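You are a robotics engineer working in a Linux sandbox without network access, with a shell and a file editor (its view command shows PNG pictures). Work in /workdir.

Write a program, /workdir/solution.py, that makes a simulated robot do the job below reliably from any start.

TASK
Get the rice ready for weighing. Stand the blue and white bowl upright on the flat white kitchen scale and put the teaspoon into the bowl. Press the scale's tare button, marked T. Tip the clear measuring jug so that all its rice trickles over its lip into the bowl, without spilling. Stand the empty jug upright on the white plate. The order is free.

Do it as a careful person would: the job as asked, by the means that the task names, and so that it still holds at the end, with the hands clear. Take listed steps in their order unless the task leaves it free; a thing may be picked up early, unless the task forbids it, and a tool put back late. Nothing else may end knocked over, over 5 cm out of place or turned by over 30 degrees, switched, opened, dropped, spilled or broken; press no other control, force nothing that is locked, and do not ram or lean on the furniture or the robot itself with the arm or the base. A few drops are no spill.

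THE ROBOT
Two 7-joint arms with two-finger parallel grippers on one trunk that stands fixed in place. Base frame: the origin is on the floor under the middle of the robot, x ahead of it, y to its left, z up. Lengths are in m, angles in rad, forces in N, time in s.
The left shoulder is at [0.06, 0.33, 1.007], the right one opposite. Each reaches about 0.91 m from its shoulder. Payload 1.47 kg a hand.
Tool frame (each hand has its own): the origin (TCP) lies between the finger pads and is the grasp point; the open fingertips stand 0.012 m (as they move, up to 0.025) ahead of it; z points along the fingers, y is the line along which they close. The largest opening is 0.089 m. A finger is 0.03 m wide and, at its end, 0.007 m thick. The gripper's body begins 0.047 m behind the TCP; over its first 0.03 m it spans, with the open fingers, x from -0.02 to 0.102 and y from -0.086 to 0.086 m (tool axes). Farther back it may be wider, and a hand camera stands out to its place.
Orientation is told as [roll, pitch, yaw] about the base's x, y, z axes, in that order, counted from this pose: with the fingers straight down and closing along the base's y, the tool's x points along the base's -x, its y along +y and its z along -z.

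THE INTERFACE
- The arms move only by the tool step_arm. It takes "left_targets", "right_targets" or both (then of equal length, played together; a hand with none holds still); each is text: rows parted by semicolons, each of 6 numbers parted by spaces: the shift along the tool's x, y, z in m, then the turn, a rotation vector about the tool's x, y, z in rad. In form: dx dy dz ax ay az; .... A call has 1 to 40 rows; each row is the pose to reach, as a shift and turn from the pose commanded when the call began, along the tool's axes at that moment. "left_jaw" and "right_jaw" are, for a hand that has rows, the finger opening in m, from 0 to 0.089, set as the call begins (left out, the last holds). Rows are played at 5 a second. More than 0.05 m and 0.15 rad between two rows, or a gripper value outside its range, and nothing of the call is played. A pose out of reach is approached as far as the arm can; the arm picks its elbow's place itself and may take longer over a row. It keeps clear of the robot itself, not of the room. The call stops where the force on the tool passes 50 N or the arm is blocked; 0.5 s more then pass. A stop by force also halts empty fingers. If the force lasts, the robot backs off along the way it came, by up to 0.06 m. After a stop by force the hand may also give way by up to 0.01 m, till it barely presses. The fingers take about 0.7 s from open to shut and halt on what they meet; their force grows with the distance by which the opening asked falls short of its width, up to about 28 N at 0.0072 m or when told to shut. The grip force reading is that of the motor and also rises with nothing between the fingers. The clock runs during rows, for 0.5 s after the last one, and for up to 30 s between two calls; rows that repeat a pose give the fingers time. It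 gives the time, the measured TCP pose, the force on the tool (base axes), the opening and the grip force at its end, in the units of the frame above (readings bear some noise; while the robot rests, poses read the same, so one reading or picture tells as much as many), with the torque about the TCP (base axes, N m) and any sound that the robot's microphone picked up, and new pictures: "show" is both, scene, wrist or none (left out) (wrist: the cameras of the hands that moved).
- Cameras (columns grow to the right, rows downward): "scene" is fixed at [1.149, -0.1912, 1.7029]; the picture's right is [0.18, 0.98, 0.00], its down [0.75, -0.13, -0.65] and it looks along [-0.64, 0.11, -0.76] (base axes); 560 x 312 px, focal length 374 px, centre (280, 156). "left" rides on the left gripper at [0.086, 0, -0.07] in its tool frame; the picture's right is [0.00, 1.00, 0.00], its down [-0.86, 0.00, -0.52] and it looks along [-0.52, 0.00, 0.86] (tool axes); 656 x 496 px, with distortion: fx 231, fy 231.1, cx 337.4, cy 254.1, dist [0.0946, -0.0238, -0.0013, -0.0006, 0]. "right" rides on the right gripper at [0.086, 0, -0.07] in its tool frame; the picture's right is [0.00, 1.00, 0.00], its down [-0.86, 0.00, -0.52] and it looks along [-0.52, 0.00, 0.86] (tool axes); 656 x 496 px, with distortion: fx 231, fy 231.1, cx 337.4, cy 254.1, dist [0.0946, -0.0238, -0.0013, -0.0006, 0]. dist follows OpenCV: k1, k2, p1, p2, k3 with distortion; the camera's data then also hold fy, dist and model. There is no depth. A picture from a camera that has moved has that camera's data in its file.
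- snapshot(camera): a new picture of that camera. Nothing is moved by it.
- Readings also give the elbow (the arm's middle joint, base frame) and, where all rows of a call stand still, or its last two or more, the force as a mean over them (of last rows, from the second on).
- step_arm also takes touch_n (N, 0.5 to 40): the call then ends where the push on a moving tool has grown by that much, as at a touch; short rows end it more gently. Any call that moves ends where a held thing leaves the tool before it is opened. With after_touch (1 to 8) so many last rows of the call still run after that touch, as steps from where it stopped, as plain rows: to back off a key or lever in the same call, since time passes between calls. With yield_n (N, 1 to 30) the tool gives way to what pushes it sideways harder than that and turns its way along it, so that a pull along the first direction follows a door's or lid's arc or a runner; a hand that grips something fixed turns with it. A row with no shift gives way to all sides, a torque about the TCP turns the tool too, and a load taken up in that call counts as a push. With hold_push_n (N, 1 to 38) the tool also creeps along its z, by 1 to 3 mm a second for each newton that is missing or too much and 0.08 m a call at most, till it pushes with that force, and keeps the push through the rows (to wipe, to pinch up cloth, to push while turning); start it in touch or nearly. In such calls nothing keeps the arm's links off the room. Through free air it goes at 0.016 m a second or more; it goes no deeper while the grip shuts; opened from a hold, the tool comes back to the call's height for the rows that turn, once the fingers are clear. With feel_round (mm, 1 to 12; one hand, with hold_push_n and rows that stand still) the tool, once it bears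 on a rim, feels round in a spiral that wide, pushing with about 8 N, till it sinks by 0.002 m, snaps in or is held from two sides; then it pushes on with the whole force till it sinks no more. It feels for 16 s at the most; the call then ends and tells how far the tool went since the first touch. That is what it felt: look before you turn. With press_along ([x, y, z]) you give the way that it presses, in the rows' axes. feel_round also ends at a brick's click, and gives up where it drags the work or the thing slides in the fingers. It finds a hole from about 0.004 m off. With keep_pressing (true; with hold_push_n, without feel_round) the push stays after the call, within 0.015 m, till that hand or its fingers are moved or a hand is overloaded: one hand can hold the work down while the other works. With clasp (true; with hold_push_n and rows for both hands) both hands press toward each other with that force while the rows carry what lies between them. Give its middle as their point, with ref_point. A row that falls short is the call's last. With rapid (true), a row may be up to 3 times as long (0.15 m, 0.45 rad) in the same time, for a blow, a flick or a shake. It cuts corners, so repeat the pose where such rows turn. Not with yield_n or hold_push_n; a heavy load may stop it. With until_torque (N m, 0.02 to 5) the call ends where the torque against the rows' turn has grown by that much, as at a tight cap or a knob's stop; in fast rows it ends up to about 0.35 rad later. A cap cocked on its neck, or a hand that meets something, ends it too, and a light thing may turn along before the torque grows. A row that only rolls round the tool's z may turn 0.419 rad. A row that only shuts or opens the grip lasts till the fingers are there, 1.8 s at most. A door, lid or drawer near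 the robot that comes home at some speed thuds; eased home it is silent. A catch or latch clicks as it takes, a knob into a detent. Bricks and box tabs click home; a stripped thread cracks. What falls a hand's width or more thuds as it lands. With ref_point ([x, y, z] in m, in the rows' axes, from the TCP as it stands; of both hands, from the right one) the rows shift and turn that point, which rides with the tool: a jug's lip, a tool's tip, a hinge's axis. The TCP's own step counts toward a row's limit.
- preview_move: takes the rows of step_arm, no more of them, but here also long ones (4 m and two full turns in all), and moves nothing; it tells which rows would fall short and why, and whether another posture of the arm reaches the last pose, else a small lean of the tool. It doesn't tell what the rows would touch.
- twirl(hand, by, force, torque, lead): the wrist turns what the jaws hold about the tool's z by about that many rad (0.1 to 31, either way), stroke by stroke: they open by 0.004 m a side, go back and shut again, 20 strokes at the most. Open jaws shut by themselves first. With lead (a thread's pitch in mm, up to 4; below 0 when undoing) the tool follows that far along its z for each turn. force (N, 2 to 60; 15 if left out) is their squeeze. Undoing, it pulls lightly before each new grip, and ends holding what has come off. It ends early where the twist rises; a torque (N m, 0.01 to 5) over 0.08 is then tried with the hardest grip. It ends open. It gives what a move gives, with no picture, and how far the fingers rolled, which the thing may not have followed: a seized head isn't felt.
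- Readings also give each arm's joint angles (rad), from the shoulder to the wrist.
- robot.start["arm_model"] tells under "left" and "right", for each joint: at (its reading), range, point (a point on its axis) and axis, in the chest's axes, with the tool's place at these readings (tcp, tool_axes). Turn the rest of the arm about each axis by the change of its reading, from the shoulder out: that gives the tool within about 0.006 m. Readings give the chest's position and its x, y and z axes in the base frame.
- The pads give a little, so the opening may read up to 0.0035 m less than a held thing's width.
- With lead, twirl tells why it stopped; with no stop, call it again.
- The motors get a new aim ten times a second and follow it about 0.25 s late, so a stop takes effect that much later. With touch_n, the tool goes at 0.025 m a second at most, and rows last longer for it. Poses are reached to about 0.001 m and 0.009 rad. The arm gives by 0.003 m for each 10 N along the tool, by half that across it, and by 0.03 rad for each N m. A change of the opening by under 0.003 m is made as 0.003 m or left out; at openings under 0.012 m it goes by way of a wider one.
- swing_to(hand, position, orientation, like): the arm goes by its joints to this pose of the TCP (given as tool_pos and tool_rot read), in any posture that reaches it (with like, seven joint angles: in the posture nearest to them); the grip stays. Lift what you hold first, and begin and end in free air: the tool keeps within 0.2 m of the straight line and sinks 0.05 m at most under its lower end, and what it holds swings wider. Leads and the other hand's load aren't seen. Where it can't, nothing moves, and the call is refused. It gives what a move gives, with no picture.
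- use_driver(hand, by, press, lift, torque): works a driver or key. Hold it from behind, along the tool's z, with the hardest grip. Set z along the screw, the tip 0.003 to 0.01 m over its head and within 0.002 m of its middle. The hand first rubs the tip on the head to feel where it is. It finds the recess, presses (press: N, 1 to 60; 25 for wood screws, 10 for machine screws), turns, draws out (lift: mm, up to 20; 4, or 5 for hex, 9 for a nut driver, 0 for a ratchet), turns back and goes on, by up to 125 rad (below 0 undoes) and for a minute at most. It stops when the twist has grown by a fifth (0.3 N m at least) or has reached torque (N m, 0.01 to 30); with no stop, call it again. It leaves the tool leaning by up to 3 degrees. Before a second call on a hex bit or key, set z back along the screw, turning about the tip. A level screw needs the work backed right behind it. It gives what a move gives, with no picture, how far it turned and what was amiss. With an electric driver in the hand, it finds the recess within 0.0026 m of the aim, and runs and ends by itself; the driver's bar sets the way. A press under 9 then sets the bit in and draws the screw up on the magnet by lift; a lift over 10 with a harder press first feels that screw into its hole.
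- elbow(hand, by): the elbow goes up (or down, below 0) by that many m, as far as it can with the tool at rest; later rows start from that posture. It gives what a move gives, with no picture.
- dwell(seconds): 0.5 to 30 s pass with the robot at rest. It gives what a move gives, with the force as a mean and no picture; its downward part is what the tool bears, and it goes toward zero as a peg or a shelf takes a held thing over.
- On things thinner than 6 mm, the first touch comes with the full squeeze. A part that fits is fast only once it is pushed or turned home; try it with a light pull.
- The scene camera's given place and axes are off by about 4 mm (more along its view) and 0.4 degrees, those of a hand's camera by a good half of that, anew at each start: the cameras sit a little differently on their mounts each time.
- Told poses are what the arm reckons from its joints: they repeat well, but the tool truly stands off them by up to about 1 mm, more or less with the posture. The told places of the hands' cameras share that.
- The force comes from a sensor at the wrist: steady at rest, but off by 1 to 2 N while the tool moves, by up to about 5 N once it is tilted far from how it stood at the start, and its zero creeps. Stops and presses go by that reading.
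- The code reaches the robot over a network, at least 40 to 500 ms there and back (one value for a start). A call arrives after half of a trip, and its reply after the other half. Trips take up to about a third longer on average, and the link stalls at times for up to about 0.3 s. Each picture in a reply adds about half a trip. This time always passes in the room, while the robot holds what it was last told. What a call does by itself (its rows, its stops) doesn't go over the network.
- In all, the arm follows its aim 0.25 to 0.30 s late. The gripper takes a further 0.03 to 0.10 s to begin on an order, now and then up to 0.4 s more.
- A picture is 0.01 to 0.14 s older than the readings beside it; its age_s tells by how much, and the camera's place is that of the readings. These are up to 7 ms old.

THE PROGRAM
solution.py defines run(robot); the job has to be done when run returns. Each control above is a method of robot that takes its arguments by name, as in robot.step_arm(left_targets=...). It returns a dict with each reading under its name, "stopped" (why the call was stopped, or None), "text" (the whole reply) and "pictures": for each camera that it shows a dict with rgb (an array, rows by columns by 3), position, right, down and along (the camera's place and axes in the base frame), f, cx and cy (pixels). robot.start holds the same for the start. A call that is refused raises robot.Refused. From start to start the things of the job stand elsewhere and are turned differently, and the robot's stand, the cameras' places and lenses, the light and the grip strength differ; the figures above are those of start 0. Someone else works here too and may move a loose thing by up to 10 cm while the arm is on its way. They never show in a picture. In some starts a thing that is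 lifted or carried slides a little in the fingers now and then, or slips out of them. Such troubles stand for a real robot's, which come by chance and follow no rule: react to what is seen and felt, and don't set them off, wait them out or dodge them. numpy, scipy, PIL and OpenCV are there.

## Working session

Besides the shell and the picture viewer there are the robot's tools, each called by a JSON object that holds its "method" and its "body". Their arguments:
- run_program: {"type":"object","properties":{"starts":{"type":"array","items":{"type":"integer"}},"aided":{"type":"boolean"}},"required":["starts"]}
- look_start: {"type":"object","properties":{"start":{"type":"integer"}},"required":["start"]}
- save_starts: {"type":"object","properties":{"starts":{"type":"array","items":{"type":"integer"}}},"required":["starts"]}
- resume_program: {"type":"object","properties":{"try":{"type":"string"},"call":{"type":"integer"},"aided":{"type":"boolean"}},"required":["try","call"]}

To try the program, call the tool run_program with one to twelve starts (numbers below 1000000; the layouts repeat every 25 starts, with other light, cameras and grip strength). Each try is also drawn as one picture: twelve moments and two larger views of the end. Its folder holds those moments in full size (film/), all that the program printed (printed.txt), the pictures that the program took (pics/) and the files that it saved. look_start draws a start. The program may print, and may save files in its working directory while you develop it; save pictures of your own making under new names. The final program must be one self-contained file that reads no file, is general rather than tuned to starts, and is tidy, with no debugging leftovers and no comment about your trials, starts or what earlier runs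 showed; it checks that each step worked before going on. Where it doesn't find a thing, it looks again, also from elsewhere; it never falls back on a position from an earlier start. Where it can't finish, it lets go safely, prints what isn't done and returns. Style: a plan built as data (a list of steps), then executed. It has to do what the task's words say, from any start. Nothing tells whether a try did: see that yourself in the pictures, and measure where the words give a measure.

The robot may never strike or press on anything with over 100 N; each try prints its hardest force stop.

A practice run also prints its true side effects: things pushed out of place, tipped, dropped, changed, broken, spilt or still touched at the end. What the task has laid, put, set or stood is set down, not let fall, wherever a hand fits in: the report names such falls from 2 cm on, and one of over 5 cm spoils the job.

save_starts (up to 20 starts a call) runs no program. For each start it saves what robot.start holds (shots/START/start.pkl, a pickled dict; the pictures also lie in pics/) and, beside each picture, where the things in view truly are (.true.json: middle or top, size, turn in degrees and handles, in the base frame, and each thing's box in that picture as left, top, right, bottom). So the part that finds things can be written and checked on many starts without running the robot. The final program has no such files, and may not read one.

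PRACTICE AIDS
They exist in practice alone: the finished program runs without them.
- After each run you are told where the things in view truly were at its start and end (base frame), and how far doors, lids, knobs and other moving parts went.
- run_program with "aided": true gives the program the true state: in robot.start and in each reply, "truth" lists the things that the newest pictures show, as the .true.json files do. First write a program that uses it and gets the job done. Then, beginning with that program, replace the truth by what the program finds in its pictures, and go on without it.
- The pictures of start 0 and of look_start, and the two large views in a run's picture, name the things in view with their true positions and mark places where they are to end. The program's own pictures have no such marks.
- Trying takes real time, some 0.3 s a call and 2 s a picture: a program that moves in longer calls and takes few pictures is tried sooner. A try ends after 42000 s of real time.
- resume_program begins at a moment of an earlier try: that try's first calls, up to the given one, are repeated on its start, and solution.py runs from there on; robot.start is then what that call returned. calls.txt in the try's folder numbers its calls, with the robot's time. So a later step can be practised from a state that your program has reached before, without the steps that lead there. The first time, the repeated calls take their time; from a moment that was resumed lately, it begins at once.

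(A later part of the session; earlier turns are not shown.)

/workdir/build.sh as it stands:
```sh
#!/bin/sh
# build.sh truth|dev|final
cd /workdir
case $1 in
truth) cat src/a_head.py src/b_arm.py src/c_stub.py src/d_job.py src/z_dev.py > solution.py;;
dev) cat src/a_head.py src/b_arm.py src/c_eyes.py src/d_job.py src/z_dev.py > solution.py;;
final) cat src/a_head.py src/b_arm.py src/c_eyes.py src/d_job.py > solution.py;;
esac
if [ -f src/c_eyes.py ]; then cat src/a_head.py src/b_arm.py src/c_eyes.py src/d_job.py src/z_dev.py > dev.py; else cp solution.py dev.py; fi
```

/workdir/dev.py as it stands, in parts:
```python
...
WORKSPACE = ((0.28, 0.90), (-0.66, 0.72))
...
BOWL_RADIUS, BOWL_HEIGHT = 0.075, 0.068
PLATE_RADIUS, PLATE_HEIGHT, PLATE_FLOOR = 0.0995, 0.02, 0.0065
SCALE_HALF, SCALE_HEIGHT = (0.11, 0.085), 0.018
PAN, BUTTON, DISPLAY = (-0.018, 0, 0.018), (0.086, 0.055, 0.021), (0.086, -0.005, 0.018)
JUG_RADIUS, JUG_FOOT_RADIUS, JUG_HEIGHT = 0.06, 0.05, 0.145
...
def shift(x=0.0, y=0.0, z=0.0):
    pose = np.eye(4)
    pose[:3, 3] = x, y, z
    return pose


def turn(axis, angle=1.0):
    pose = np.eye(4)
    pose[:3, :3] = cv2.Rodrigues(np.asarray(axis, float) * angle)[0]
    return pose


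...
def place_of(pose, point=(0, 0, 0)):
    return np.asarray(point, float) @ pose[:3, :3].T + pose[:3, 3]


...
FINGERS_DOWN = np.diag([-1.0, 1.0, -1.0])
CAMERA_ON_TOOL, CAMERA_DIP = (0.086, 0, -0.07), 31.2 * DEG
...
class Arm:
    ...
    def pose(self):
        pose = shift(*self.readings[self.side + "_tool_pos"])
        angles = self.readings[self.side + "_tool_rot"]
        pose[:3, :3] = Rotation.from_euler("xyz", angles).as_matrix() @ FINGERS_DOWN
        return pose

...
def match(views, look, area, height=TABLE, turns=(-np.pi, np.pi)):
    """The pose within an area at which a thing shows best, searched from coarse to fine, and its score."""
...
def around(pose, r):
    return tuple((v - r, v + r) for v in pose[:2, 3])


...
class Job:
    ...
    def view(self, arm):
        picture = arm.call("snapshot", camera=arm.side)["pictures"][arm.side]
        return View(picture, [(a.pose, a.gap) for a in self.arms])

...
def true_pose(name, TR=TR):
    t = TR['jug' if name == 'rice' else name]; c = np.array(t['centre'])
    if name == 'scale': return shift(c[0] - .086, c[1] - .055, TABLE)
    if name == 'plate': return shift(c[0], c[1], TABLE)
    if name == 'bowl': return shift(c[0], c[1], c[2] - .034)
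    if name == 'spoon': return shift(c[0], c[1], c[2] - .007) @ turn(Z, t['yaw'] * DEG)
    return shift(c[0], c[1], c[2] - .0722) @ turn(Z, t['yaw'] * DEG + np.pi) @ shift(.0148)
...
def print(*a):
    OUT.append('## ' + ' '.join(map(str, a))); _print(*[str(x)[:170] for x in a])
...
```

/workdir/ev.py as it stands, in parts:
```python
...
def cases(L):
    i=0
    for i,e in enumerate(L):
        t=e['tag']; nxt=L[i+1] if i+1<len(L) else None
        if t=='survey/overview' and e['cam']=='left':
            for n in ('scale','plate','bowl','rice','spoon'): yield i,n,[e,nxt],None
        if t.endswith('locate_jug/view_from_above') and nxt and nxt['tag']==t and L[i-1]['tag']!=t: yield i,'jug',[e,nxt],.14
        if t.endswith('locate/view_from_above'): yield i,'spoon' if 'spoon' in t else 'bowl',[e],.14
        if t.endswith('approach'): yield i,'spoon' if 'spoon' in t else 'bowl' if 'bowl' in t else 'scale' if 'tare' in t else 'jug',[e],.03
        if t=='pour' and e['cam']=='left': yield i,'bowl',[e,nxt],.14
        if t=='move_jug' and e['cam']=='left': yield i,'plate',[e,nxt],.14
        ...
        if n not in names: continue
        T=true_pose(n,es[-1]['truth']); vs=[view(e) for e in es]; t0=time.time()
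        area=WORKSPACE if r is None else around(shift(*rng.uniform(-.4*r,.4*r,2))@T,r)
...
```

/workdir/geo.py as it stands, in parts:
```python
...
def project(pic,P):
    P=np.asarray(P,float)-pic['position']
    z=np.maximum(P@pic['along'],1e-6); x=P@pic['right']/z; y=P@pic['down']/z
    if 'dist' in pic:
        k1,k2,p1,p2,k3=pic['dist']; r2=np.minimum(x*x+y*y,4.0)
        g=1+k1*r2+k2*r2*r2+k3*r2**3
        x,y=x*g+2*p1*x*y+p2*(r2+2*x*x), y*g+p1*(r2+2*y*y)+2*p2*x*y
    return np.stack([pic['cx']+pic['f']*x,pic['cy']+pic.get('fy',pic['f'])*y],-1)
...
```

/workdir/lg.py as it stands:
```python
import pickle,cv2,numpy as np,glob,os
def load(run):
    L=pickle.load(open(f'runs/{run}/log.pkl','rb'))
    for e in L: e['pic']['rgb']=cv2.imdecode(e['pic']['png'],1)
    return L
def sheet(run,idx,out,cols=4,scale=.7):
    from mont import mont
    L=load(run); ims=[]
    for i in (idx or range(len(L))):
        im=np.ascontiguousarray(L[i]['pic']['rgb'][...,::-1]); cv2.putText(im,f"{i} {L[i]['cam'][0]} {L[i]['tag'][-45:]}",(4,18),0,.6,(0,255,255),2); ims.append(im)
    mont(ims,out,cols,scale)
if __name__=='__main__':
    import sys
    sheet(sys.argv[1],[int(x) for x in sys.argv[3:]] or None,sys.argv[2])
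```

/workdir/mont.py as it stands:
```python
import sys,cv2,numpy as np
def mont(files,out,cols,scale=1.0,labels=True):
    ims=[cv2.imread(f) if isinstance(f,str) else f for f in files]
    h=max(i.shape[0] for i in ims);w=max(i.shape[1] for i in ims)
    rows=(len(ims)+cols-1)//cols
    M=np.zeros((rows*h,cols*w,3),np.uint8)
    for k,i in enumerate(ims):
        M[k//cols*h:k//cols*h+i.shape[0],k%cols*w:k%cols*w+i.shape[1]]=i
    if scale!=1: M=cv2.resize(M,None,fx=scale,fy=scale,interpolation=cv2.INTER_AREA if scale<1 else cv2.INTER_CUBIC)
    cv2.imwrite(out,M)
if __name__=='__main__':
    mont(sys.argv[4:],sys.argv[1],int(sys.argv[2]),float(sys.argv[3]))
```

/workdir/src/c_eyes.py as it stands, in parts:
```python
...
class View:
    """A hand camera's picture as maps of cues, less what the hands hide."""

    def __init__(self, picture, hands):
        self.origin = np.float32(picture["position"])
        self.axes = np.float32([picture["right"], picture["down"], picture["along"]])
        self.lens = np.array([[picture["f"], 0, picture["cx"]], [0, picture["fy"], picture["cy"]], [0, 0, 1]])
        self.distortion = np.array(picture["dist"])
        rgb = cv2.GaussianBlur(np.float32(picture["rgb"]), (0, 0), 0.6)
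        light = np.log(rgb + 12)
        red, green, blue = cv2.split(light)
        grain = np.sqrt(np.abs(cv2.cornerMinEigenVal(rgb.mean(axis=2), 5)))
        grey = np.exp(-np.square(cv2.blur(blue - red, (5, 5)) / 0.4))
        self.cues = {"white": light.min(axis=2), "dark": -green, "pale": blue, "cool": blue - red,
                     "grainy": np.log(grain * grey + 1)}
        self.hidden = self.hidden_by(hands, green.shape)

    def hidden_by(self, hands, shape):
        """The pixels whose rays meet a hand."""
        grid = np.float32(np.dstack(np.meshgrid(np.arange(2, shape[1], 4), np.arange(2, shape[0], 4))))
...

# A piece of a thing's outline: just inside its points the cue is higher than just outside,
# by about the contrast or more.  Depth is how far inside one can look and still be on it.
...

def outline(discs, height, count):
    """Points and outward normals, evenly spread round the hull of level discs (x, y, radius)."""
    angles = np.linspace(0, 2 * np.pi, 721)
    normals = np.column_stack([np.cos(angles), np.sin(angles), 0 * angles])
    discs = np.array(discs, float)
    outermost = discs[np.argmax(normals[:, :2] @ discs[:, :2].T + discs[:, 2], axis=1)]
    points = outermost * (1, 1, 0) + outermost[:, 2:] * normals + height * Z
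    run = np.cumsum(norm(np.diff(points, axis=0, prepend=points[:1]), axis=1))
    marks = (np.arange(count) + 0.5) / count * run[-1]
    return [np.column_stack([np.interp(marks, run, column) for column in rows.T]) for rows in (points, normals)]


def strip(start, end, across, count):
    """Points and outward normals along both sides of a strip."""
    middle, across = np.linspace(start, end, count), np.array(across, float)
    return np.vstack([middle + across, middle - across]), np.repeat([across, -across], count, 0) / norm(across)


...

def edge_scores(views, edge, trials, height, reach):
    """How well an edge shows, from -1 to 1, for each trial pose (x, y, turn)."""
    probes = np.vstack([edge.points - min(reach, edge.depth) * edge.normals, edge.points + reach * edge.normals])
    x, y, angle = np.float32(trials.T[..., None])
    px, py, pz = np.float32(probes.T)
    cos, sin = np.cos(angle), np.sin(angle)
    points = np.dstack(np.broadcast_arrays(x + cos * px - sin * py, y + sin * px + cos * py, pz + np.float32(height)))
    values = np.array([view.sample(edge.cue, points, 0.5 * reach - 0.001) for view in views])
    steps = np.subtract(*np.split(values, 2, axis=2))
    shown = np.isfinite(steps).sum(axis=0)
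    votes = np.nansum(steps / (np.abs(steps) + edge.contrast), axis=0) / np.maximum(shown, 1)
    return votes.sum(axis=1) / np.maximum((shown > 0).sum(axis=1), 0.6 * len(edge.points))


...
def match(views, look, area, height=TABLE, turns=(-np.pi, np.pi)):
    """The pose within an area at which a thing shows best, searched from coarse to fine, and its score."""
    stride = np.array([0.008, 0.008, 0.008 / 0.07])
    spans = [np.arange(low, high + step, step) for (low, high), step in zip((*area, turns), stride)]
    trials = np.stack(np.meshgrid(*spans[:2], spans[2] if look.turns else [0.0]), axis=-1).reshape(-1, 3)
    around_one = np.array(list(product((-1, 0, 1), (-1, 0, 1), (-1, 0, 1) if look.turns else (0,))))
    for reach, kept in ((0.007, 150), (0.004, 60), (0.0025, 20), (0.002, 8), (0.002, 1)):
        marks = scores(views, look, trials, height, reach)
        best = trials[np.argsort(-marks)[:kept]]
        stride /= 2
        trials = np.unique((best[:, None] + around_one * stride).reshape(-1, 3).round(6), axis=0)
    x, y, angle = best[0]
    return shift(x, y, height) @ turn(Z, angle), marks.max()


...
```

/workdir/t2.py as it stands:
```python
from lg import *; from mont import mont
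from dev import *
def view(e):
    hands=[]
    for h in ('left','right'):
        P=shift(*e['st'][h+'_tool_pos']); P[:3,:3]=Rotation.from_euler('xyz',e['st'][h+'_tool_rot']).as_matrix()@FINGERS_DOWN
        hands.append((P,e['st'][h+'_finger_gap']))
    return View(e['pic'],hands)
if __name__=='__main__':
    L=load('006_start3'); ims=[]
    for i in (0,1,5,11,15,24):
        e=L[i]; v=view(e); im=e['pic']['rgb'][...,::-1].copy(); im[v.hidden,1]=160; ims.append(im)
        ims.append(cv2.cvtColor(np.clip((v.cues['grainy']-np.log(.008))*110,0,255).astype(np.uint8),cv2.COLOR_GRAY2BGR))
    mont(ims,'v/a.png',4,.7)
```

View /workdir/v/a.png

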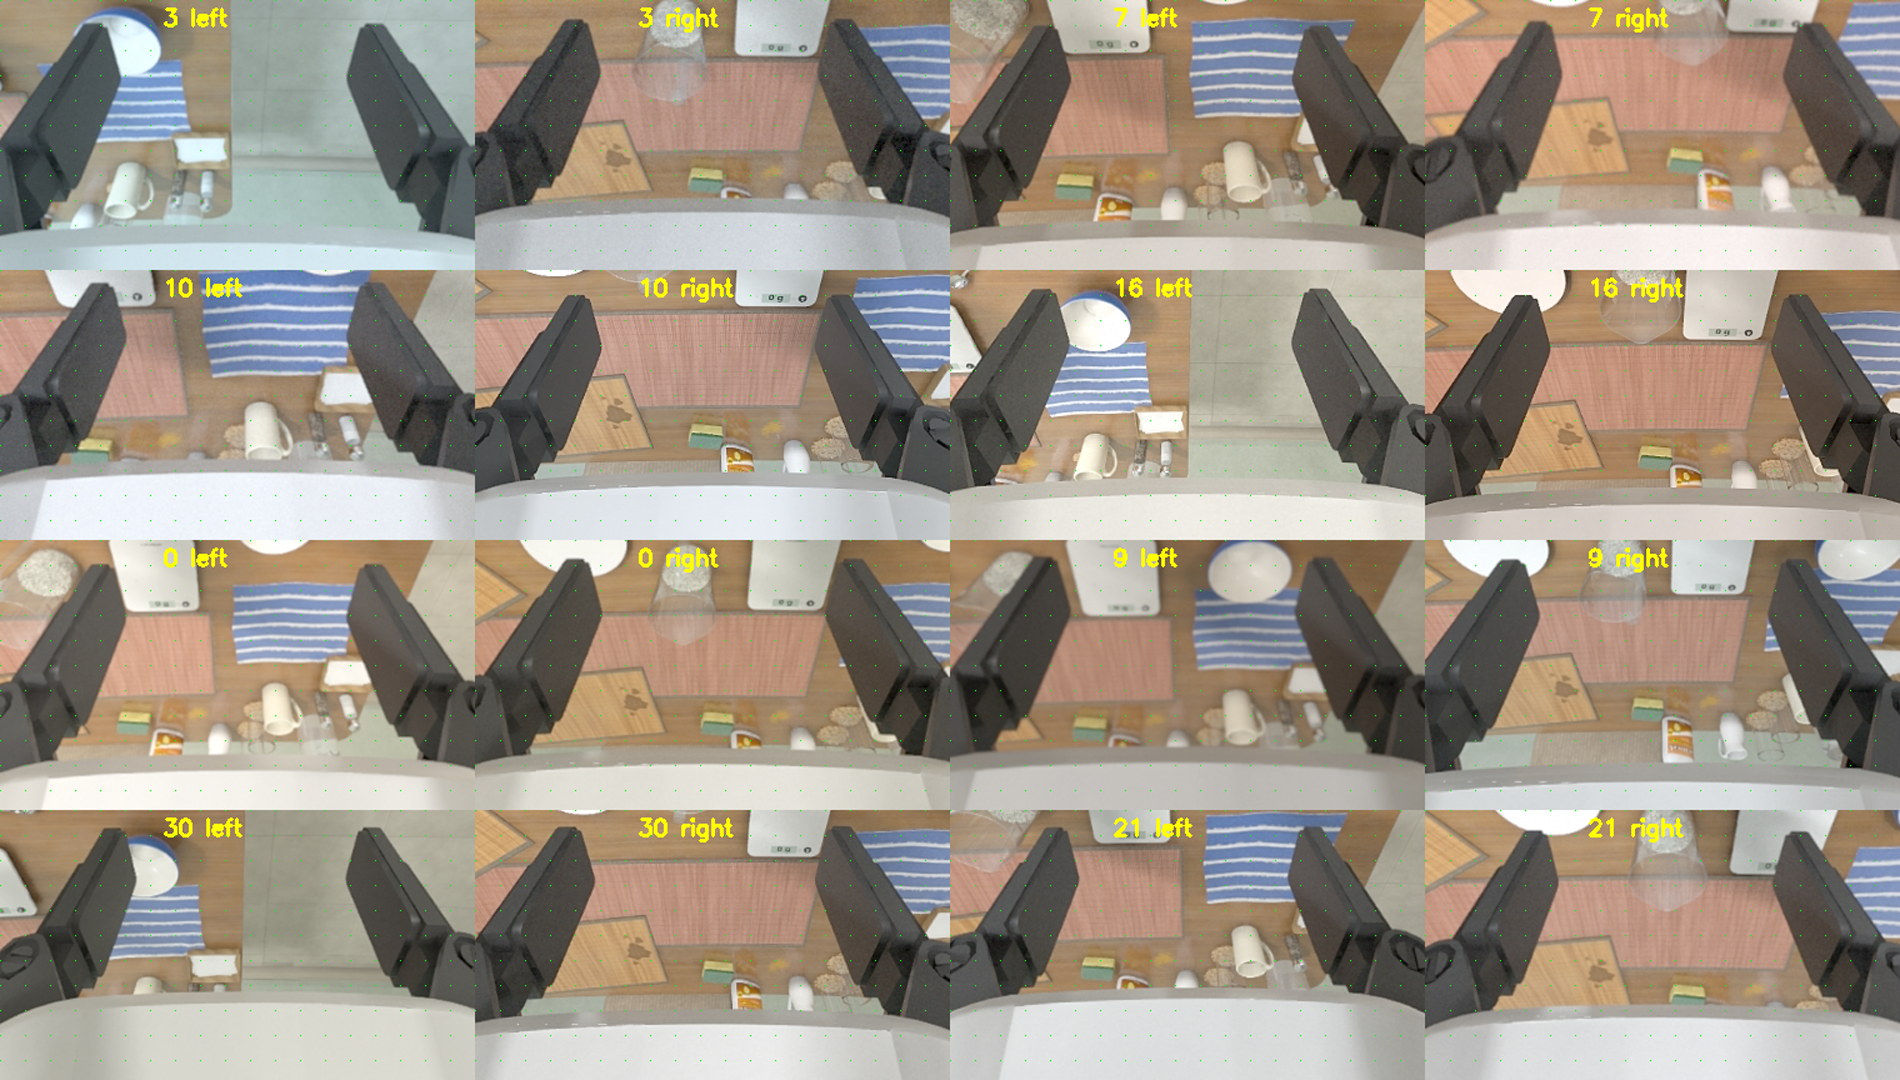

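```bash
cd /workdir; cat > t3.py <<'E'
from ev import *
for run in ['006_start3','006_start7','006_start10','006_start16']:
    L=load(run)
    for h in ('left','right'):
        o=[]
        for e in L:
            if e['cam']!=h: continue
            P=shift(*e['st'][h+'_tool_pos']); P[:3,:3]=Rotation.from_euler('xyz',e['st'][h+'_tool_rot']).as_matrix()@FINGERS_DOWN
            o.append((e['pic']['position']-place_of(P,CAMERA_ON_TOOL))*1e3)
            if run=='006_start3' and h=='left': print(e['tag'],o[-1].round(1),P[:3,3].round(2))
        print(run,h,np.mean(o,0).round(2),np.std(o,0).round(2))
E
python t3.py
```

```text
survey/overview [-2.8 -0.7 -0. ] [0.4  0.37 1.13]
move_bowl/locate/view_from_above [-2.9 -1.3  0.1] [0.56 0.44 1.03]
move_bowl/take/approach [-2.5 -1.3 -0.2] [0.5  0.43 1.02]
move_bowl/take/approach [-3.  -1.2  0. ] [0.51 0.43 0.89]
move_bowl [-2.7 -1.   0.3] [0.59 0.1  0.87]
bowl_on_scale/locate/view_from_above [-2.9 -0.8 -0. ] [0.62 0.08 1.03]
move_spoon/locate/view_from_above [-2.8 -0.7 -0.3] [0.46 0.02 1.03]
move_spoon/take/approach [-2.7 -1.1  0.1] [0.49 0.01 1.02]
move_spoon/take/approach [-2.6 -1.4  0. ] [0.49 0.01 0.85]
move_spoon [-2.8 -0.7  0. ] [0.67 0.05 0.95]
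spoon_in_bowl/view_from_above [-3.5 -0.8 -0.3] [0.68 0.08 1.03]
press_tare/approach [-3.  -1.  -0.1] [0.75 0.14 1.02]
press_tare/approach [-2.9 -0.8  0.1] [0.75 0.14 0.83]
scale_tared/view_from_above [-3.  -1.  -0.2] [0.68 0.08 1.03]
pour [-3.3 -0.8  0.1] [0.4  0.37 1.13]
pour [-3.2 -0.8 -0. ] [0.4  0.37 1.13]
rice_in_bowl [-3.2 -0.8 -0. ] [0.4  0.37 1.13]
move_jug [-3.4 -0.8 -0. ] [0.4  0.37 1.13]
jug_on_plate/overview [-3.2 -0.9 -0. ] [0.4  0.37 1.13]
006_start3 left [-2.95 -0.94 -0.02] [0.25 0.22 0.13]
006_start3 right [-0.42  0.17 -0.38] [0.34 0.28 0.31]
006_start7 left [-2.16  1.96  0.05] [0.23 0.24 0.3 ]
006_start7 right [-0.03  0.06 -0.35] [0.24 0.21 0.31]
006_start10 left [-2.06  1.13  0.08] [0.25 0.33 0.32]
006_start10 right [-0.11  0.04 -0.28] [0.37 0.37 0.33]
006_start16 left [-2.15  1.9  -0.09] [0.31 0.27 0.24]
006_start16 right [-0.05  0.2  -0.49] [0.21 0.28 0.28]
```

```bash
cd /workdir; python - <<'E'
s=open('src/c_eyes.py').read()
s=s.replace('''    def __init__(self, picture, hands):
        self.origin = np.float32(picture["position"])
''','''    def __init__(self, picture, tool, hands):
        self.origin = np.float32(place_of(tool, CAMERA_ON_TOOL))
''')
a=s.index('        light = np.log'); b=s.index('        self.hidden =')
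s=s[:a]+'''        light = np.log(rgb + 12)
        white = light.min(axis=2)
        cool = light[..., 2] - light[..., 0]
        cool -= np.median(cool[white >= np.percentile(white, 92)])
        grain = np.sqrt(np.abs(cv2.cornerMinEigenVal(rgb.mean(axis=2), 5)))
        grain *= np.exp(-np.square(cv2.blur(cool, (5, 5)) / 0.4))
        grain = cv2.morphologyEx(grain, cv2.MORPH_OPEN, np.ones((11, 11)))
        self.cues = {"white": white, "dark": -light[..., 1], "pale": light[..., 2].copy(),
                     "not wood": np.minimum(cool, 0), "grainy": np.log(grain + 1)}
'''+s[b:]
s=s.replace('hidden_by(hands, green.shape)','hidden_by(hands, white.shape)')
a=s.index('# A piece of a thing'); b=s.index('def outline')
s=s[:a]+'''# A piece of a thing's outline: just inside its points the cue is higher than just outside, by
# about the contrast or more.  One looks no deeper inside than depth, and no nearer than margin.
Edge = namedtuple("Edge", "cue contrast points normals depth margin", defaults=(1.0, 0.0))


'''+s[b:]
a=s.index('def strip'); b=s.index('def edge_scores')
s=s[:a]+'''def side(start, end, normal, count):
    """Points and outward normals along a straight edge."""
    return np.array([np.linspace(start, end, count), [normal] * count])


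def spoon_edges(cue, pose=np.eye(4)):
    head = outline([(0.031, 0, 0.008), (0.042, 0, 0.0145), (0.058, 0, 0.009)], 0.009, 12)
    sides = [side((-0.066, 0.0045 * sign, 0.005), (0.012, 0.003 * sign, 0.008), sign * Y, 9) for sign in (1, -1)]
    return [Edge(cue, 0.12, place_of(pose, points), normals @ pose[:3, :3].T, depth)
            for (points, normals), depth in zip([head, *sides], (0.008, 0.003, 0.003))]


SCALE_OUTLINE = outline([(x, y, 0.014) for x in (-0.095, 0.095) for y in (-0.07, 0.07)], SCALE_HEIGHT, 40)
JUG_RIM = outline([(0, 0, JUG_RADIUS - 0.0005), (0.056, 0, 0.016)], JUG_HEIGHT - 0.001, 48)
HANDLE_OUTLINE = np.hstack(
    [side((-0.066, 0.0105 * sign, 0.132), (-0.088, 0.0105 * sign, 0.131), sign * Y, 6) for sign in (1, -1)]
    + [side((0.0045 * sign - 0.0955, 0, 0.11), (0.0045 * sign - 0.093, 0, 0.03), sign * X, 6) for sign in (1, -1)])
JUG_EDGES = [Edge("pale", 0.06, *JUG_RIM), Edge("pale", 0.06, *HANDLE_OUTLINE, depth=0.005)]
RICE_EDGE = Edge("grainy", 0.3, *outline([(0, 0, 0.051)], 0.025, 24), margin=0.015)

# How a thing looks: its edges, whether its turn matters, and the score from which it counts as seen.
Look = namedtuple("Look", "edges turns enough")
LOOKS = {
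    "plate": Look([Edge("white", 0.2, *outline([(0, 0, PLATE_RADIUS)], PLATE_HEIGHT, 40))], False, 0.4),
    "bowl": Look([Edge("white", 0.1, *outline([(0, 0, BOWL_RADIUS - 0.001)], BOWL_HEIGHT, 40))], False, 0.4),
    "scale": Look([Edge("white", 0.2, *SCALE_OUTLINE),
                   Edge("dark", 0.3, *outline([(*BUTTON[:2], 0.009)], BUTTON[2], 8), depth=0.004)], True, 0.3),
    "spoon": Look(spoon_edges("not wood"), True, 0.3),
    "rice": Look([RICE_EDGE], False, 0.3),
    "jug": Look([*JUG_EDGES, RICE_EDGE], True, 0.3),
    "empty jug": Look(JUG_EDGES, True, 0.3),
}


'''+s[b:]
s=s.replace('''    probes = np.vstack([edge.points - min(reach, edge.depth) * edge.normals, edge.points + reach * edge.normals])
''','''    inward, outward = np.maximum([min(reach, edge.depth), reach], edge.margin)
    probes = np.vstack([edge.points - inward * edge.normals, edge.points + outward * edge.normals])
''')
s=s.replace("((0.007, 150), (0.004, 60), (0.0025, 20), (0.002, 8), (0.002, 1))","((0.007, 400), (0.004, 100), (0.0025, 20), (0.002, 8), (0.002, 1))")
open('src/c_eyes.py','w').write(s)
s=open('t2.py').read().replace("View(e['pic'],hands)","View(e['pic'],hands[e['cam']=='right'][0],hands)"); open('t2.py','w').write(s)
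s=open('ev.py').read()
s=s.replace("""yield i,'jug',[e,nxt],.14""","""yield i,'empty jug' if 'plate' in t else 'jug',[e,nxt],.14""").replace("true_pose(n,es","true_pose(n.split()[-1],es")
open('ev.py','w').write(s)
E
./build.sh truth; python ev.py "spoon,jug,rice,empty jug" 006_start3 006_start7 006_start10 006_start16;python ev.py "scale,plate" 006_start3 006_start7 006_start10 006_start16 | grep scale
```

```text
empty jug _on_plate/locate_jug/view_from_above 06_start3 37 s0.36 [0.36, 0.37] err -107.8 -83.6 -43.0 0.7s BAD
empty jug _on_plate/locate_jug/view_from_above 06_start7 36 s0.41 [0.41, 0.42] err 3.4 -6.9 2.2 0.7s BAD
empty jug _on_plate/locate_jug/view_from_above 6_start10 37 s0.36 [0.36, 0.37] err -115.7 -25.2 -73.1 0.7s BAD
empty jug _on_plate/locate_jug/view_from_above 6_start16 33 s0.43 [0.46, 0.42] err -0.5 3.1 2.8 0.7s
jug /take_jug/locate_jug/view_from_above 06_start3 17 s0.55 [0.69, 0.46, 0.76] err 0.9 -0.8 1.6 0.8s
jug /take_jug/locate_jug/view_from_above 06_start3 21 s0.61 [0.69, 0.56, 0.76] err 1.2 1.7 0.3 0.8s
jug /take_jug/locate_jug/view_from_above 06_start7 20 s0.51 [0.6, 0.43, 0.72] err 4.6 -1.9 0.5 0.9s
jug /take_jug/locate_jug/view_from_above 6_start10 17 s0.62 [0.75, 0.53, 0.84] err -3.6 1.8 0.6 0.9s
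jug /take_jug/locate_jug/view_from_above 6_start10 21 s0.65 [0.67, 0.6, 0.84] err -0.8 1.6 0.9 0.8s
jug /take_jug/locate_jug/view_from_above 6_start16 17 s0.52 [0.63, 0.43, 0.76] err 0.4 0.3 0.3 0.9s
jug pour/take_jug/take/approach 06_start3 23 s0.36 [0.52, 0.77, 0.22] err -1.8 1.5 1.2 0.1s
jug pour/take_jug/take/approach 06_start3 24 s0.49 [0.35, 0.75, 0.76] err -0.3 0.1 -0.4 0.1s
jug pour/take_jug/take/approach 06_start7 22 s0.35 [0.32, 0.63, 0.29] err 8.7 2.3 -2.0 0.1s BAD
jug pour/take_jug/take/approach 06_start7 23 s0.33 [0.22, 0.54, 0.57] err -0.9 10.9 13.9 0.1s BAD
jug pour/take_jug/take/approach 6_start10 23 s0.44 [0.85, 0.82, 0.24] err -1.4 1.6 0.4 0.1s
jug pour/take_jug/take/approach 6_start10 24 s0.50 [0.4, 0.66, 0.75] err -4.2 -0.4 1.2 0.1s
jug pour/take_jug/take/approach 6_start16 19 s0.36 [0.33, 0.39, 0.45] err 10.6 10.3 7.0 0.1s BAD
jug pour/take_jug/take/approach 6_start16 20 s0.50 [0.39, 0.66, 0.79] err 3.1 -0.6 -1.2 0.1s
jug pour/take_jug/turn_jug/take/approach 06_start3 19 s0.53 [0.61, 0.46, 0.76] err 0.6 -1.4 0.4 0.1s
jug pour/take_jug/turn_jug/take/approach 06_start3 20 s0.54 [0.59, 0.48, 0.74] err -1.4 -1.2 0.4 0.1s
jug pour/take_jug/turn_jug/take/approach 6_start10 19 s0.63 [0.59, 0.62, 0.82] err -5.0 0.5 -1.2 0.1s
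jug pour/take_jug/turn_jug/take/approach 6_start10 20 s0.61 [0.55, 0.71, 0.77] err -4.6 0.2 0.0 0.1s
jug survey/locate_jug/view_from_above 06_start3  2 s0.57 [0.68, 0.5, 0.78] err 1.3 0.2 0.8 0.8s
jug survey/locate_jug/view_from_above 06_start7  2 s0.50 [0.58, 0.42, 0.72] err 4.1 -3.0 0.5 0.9s
jug survey/locate_jug/view_from_above 6_start10  2 s0.61 [0.75, 0.52, 0.84] err -3.4 2.1 0.2 0.9s
jug survey/locate_jug/view_from_above 6_start16  2 s0.51 [0.63, 0.42, 0.76] err 0.3 0.7 1.5 0.9s
rice survey/overview 06_start3  0 s0.71 [0.71] err 8.7 -3.2 0.0 0.1s BAD
rice survey/overview 06_start7  0 s0.76 [0.76] err 4.4 1.7 -0.0 0.1s
rice survey/overview 6_start10  0 s0.81 [0.81] err -2.2 18.3 0.0 0.0s BAD
rice survey/overview 6_start16  0 s0.78 [0.78] err 7.2 2.3 0.0 0.1s BAD
spoon move_spoon/locate/view_from_above 06_start3  9 s0.61 [0.55, 0.74, 0.73] err 0.6 -0.6 -0.4 0.2s
spoon move_spoon/locate/view_from_above 06_start7 12 s0.58 [0.55, 0.61, 0.67] err 4.9 -4.0 -0.2 0.2s
spoon move_spoon/locate/view_from_above 6_start10  9 s0.60 [0.53, 0.74, 0.73] err 2.5 -2.0 -0.4 0.2s
spoon move_spoon/locate/view_from_above 6_start16  9 s0.74 [0.72, 0.77, 0.78] err 3.7 1.5 1.1 0.2s
spoon move_spoon/take/approach 06_start3 10 s0.54 [0.48, 0.65, 0.65] err 1.0 -0.6 0.0 0.0s
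spoon move_spoon/take/approach 06_start3 11 s0.68 [0.65, 0.71, 0.75] err 0.6 -4.5 -0.8 0.0s
spoon move_spoon/take/approach 06_start7 13 s0.71 [0.67, 0.8, 0.8] err -1.1 -1.5 -0.4 0.0s
spoon move_spoon/take/approach 06_start7 14 s0.77 [0.77, 0.81, 0.77] err -1.0 -1.4 -0.8 0.0s
spoon move_spoon/take/approach 6_start10 10 s0.67 [0.62, 0.75, 0.77] err 1.8 -1.4 0.0 0.0s
spoon move_spoon/take/approach 6_start10 11 s0.74 [0.71, 0.81, 0.8] err 1.9 -0.6 0.0 0.1s
spoon move_spoon/take/approach 6_start16 10 s0.73 [0.72, 0.76, 0.75] err -2.3 -1.4 1.2 0.0s
spoon move_spoon/take/approach 6_start16 11 s0.79 [0.77, 0.81, 0.82] err 0.3 -2.9 0.4 0.0s
spoon survey/overview 06_start3  0 s0.64 [0.63, 0.69, 0.63] err 1.0 -4.5 0.4 3.4s
spoon survey/overview 06_start7  0 s0.50 [0.47, 0.58, 0.56] err 314.5 -469.0 120.4 3.5s BAD
spoon survey/overview 6_start10  0 s0.51 [0.48, 0.58, 0.55] err 313.5 -641.0 147.2 3.5s BAD
spoon survey/overview 6_start16  0 s0.71 [0.71, 0.71, 0.71] err 3.0 2.0 1.1 3.5s
scale press_tare/approach 06_start3 14 s0.56 [0.52, 0.68] err 1.3 2.5 0.4 0.0s
scale press_tare/approach 06_start3 15 s0.60 [0.6, 0.6] err 0.5 3.4 -0.0 0.0s
scale press_tare/approach 06_start7 17 s0.58 [0.54, 0.71] err -2.4 3.0 -0.8 0.0s
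scale press_tare/approach 06_start7 18 s0.73 [0.79, 0.71] err -2.0 1.9 0.0 0.0s
scale press_tare/approach 6_start10 14 s0.57 [0.53, 0.7] err 6.1 2.8 0.4 0.0s
scale press_tare/approach 6_start10 15 s0.70 [0.7, 0.69] err 5.0 3.7 0.4 0.0s
scale press_tare/approach 6_start16 14 s0.61 [0.57, 0.73] err 1.7 5.1 0.4 0.0s
scale press_tare/approach 6_start16 15 s0.72 [0.72, 0.73] err 1.2 6.5 0.4 0.0s
scale survey/overview 06_start3  0 s0.67 [0.67, 0.67] err 0.0 -3.0 0.1 4.4s
scale survey/overview 06_start7  0 s0.40 [0.41, 0.39] err -0.5 -1.5 -4.0 4.4s
scale survey/overview 6_start10  0 s0.45 [0.52, 0.42] err -4.5 1.5 0.1 4.4s
scale survey/overview 6_start16  0 s0.66 [0.7, 0.65] err -0.5 3.0 -0.3 4.4s
```

```bash
cd /workdir; cat > t3.py <<'E'
from ev import *
from geo import project
acc=0; gaps=[]
for s in range(40):
    st=pickle.load(open(f'shots/{s}/start.pkl','rb'))
    for h in ('left','right'):
        im=st['pictures'][h]['rgb'].astype(np.float32); acc=acc+im/80; gaps.append(st[h+'_finger_gap'])
print(np.unique(gaps))
N=shift(*CAMERA_ON_TOOL)@turn(Y,-CAMERA_DIP)@turn(Z,np.pi/2)
p=dict(st['pictures']['left']); p.update(position=N[:3,3],right=N[:3,0],down=N[:3,1],along=N[:3,2])
p['rgb']=np.clip(acc*1.5,0,255).astype(np.uint8)
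k=5
big=cv2.resize(p['rgb'][280:440,150:530,::-1],None,fx=k,fy=k,interpolation=cv2.INTER_CUBIC)
for sg in (1,-1):
  for a,b in [((.011,.0444,.012),(-.011,.0444,.012)),((-.015,.0444,.008),(-.015,.0444,-.025)),((.015,.0515,.008),(.015,.0515,-.002)),((.015,.0444,.008),(.015,.0444,-.025)),((.015,.054,-.006),(.015,.054,-.025)),((.011,.0444,.012),(.011,.0515,.012))]:
    for q in project(p,np.linspace(a,b,8)*(1,sg,1)): cv2.circle(big,tuple(((q-(150,280)+.5)*k).astype(int).tolist()),2,(0,255,0),-1)
cv2.imwrite('v/a.png',big)
# false spoons
ims=[]
for run in ('006_start7','006_start10'):
    L=load(run); vs=[view(e) for e in L[:2]]
    P,s=match(vs,LOOKS['spoon'],WORKSPACE); T=true_pose('spoon',L[1]['truth']); print(match(vs,LOOKS['spoon'],around(T,.02))[1])
    for e in L[:2]:
        im=e['pic']['rgb'][...,::-1].copy()
        for ed in LOOKS['spoon'].edges:
            for q in project(e['pic'],place_of(P,ed.points)): cv2.circle(im,tuple(q.astype(int).tolist()),1,(0,255,0),-1)
        ims.append(im[:330])
from mont import mont; mont(ims,'v/b.png',2)
E
python t3.py
```

```text
[0.0887 0.0888 0.0889 0.089 ]
0.35144216894965485
0.46426655108936965
```

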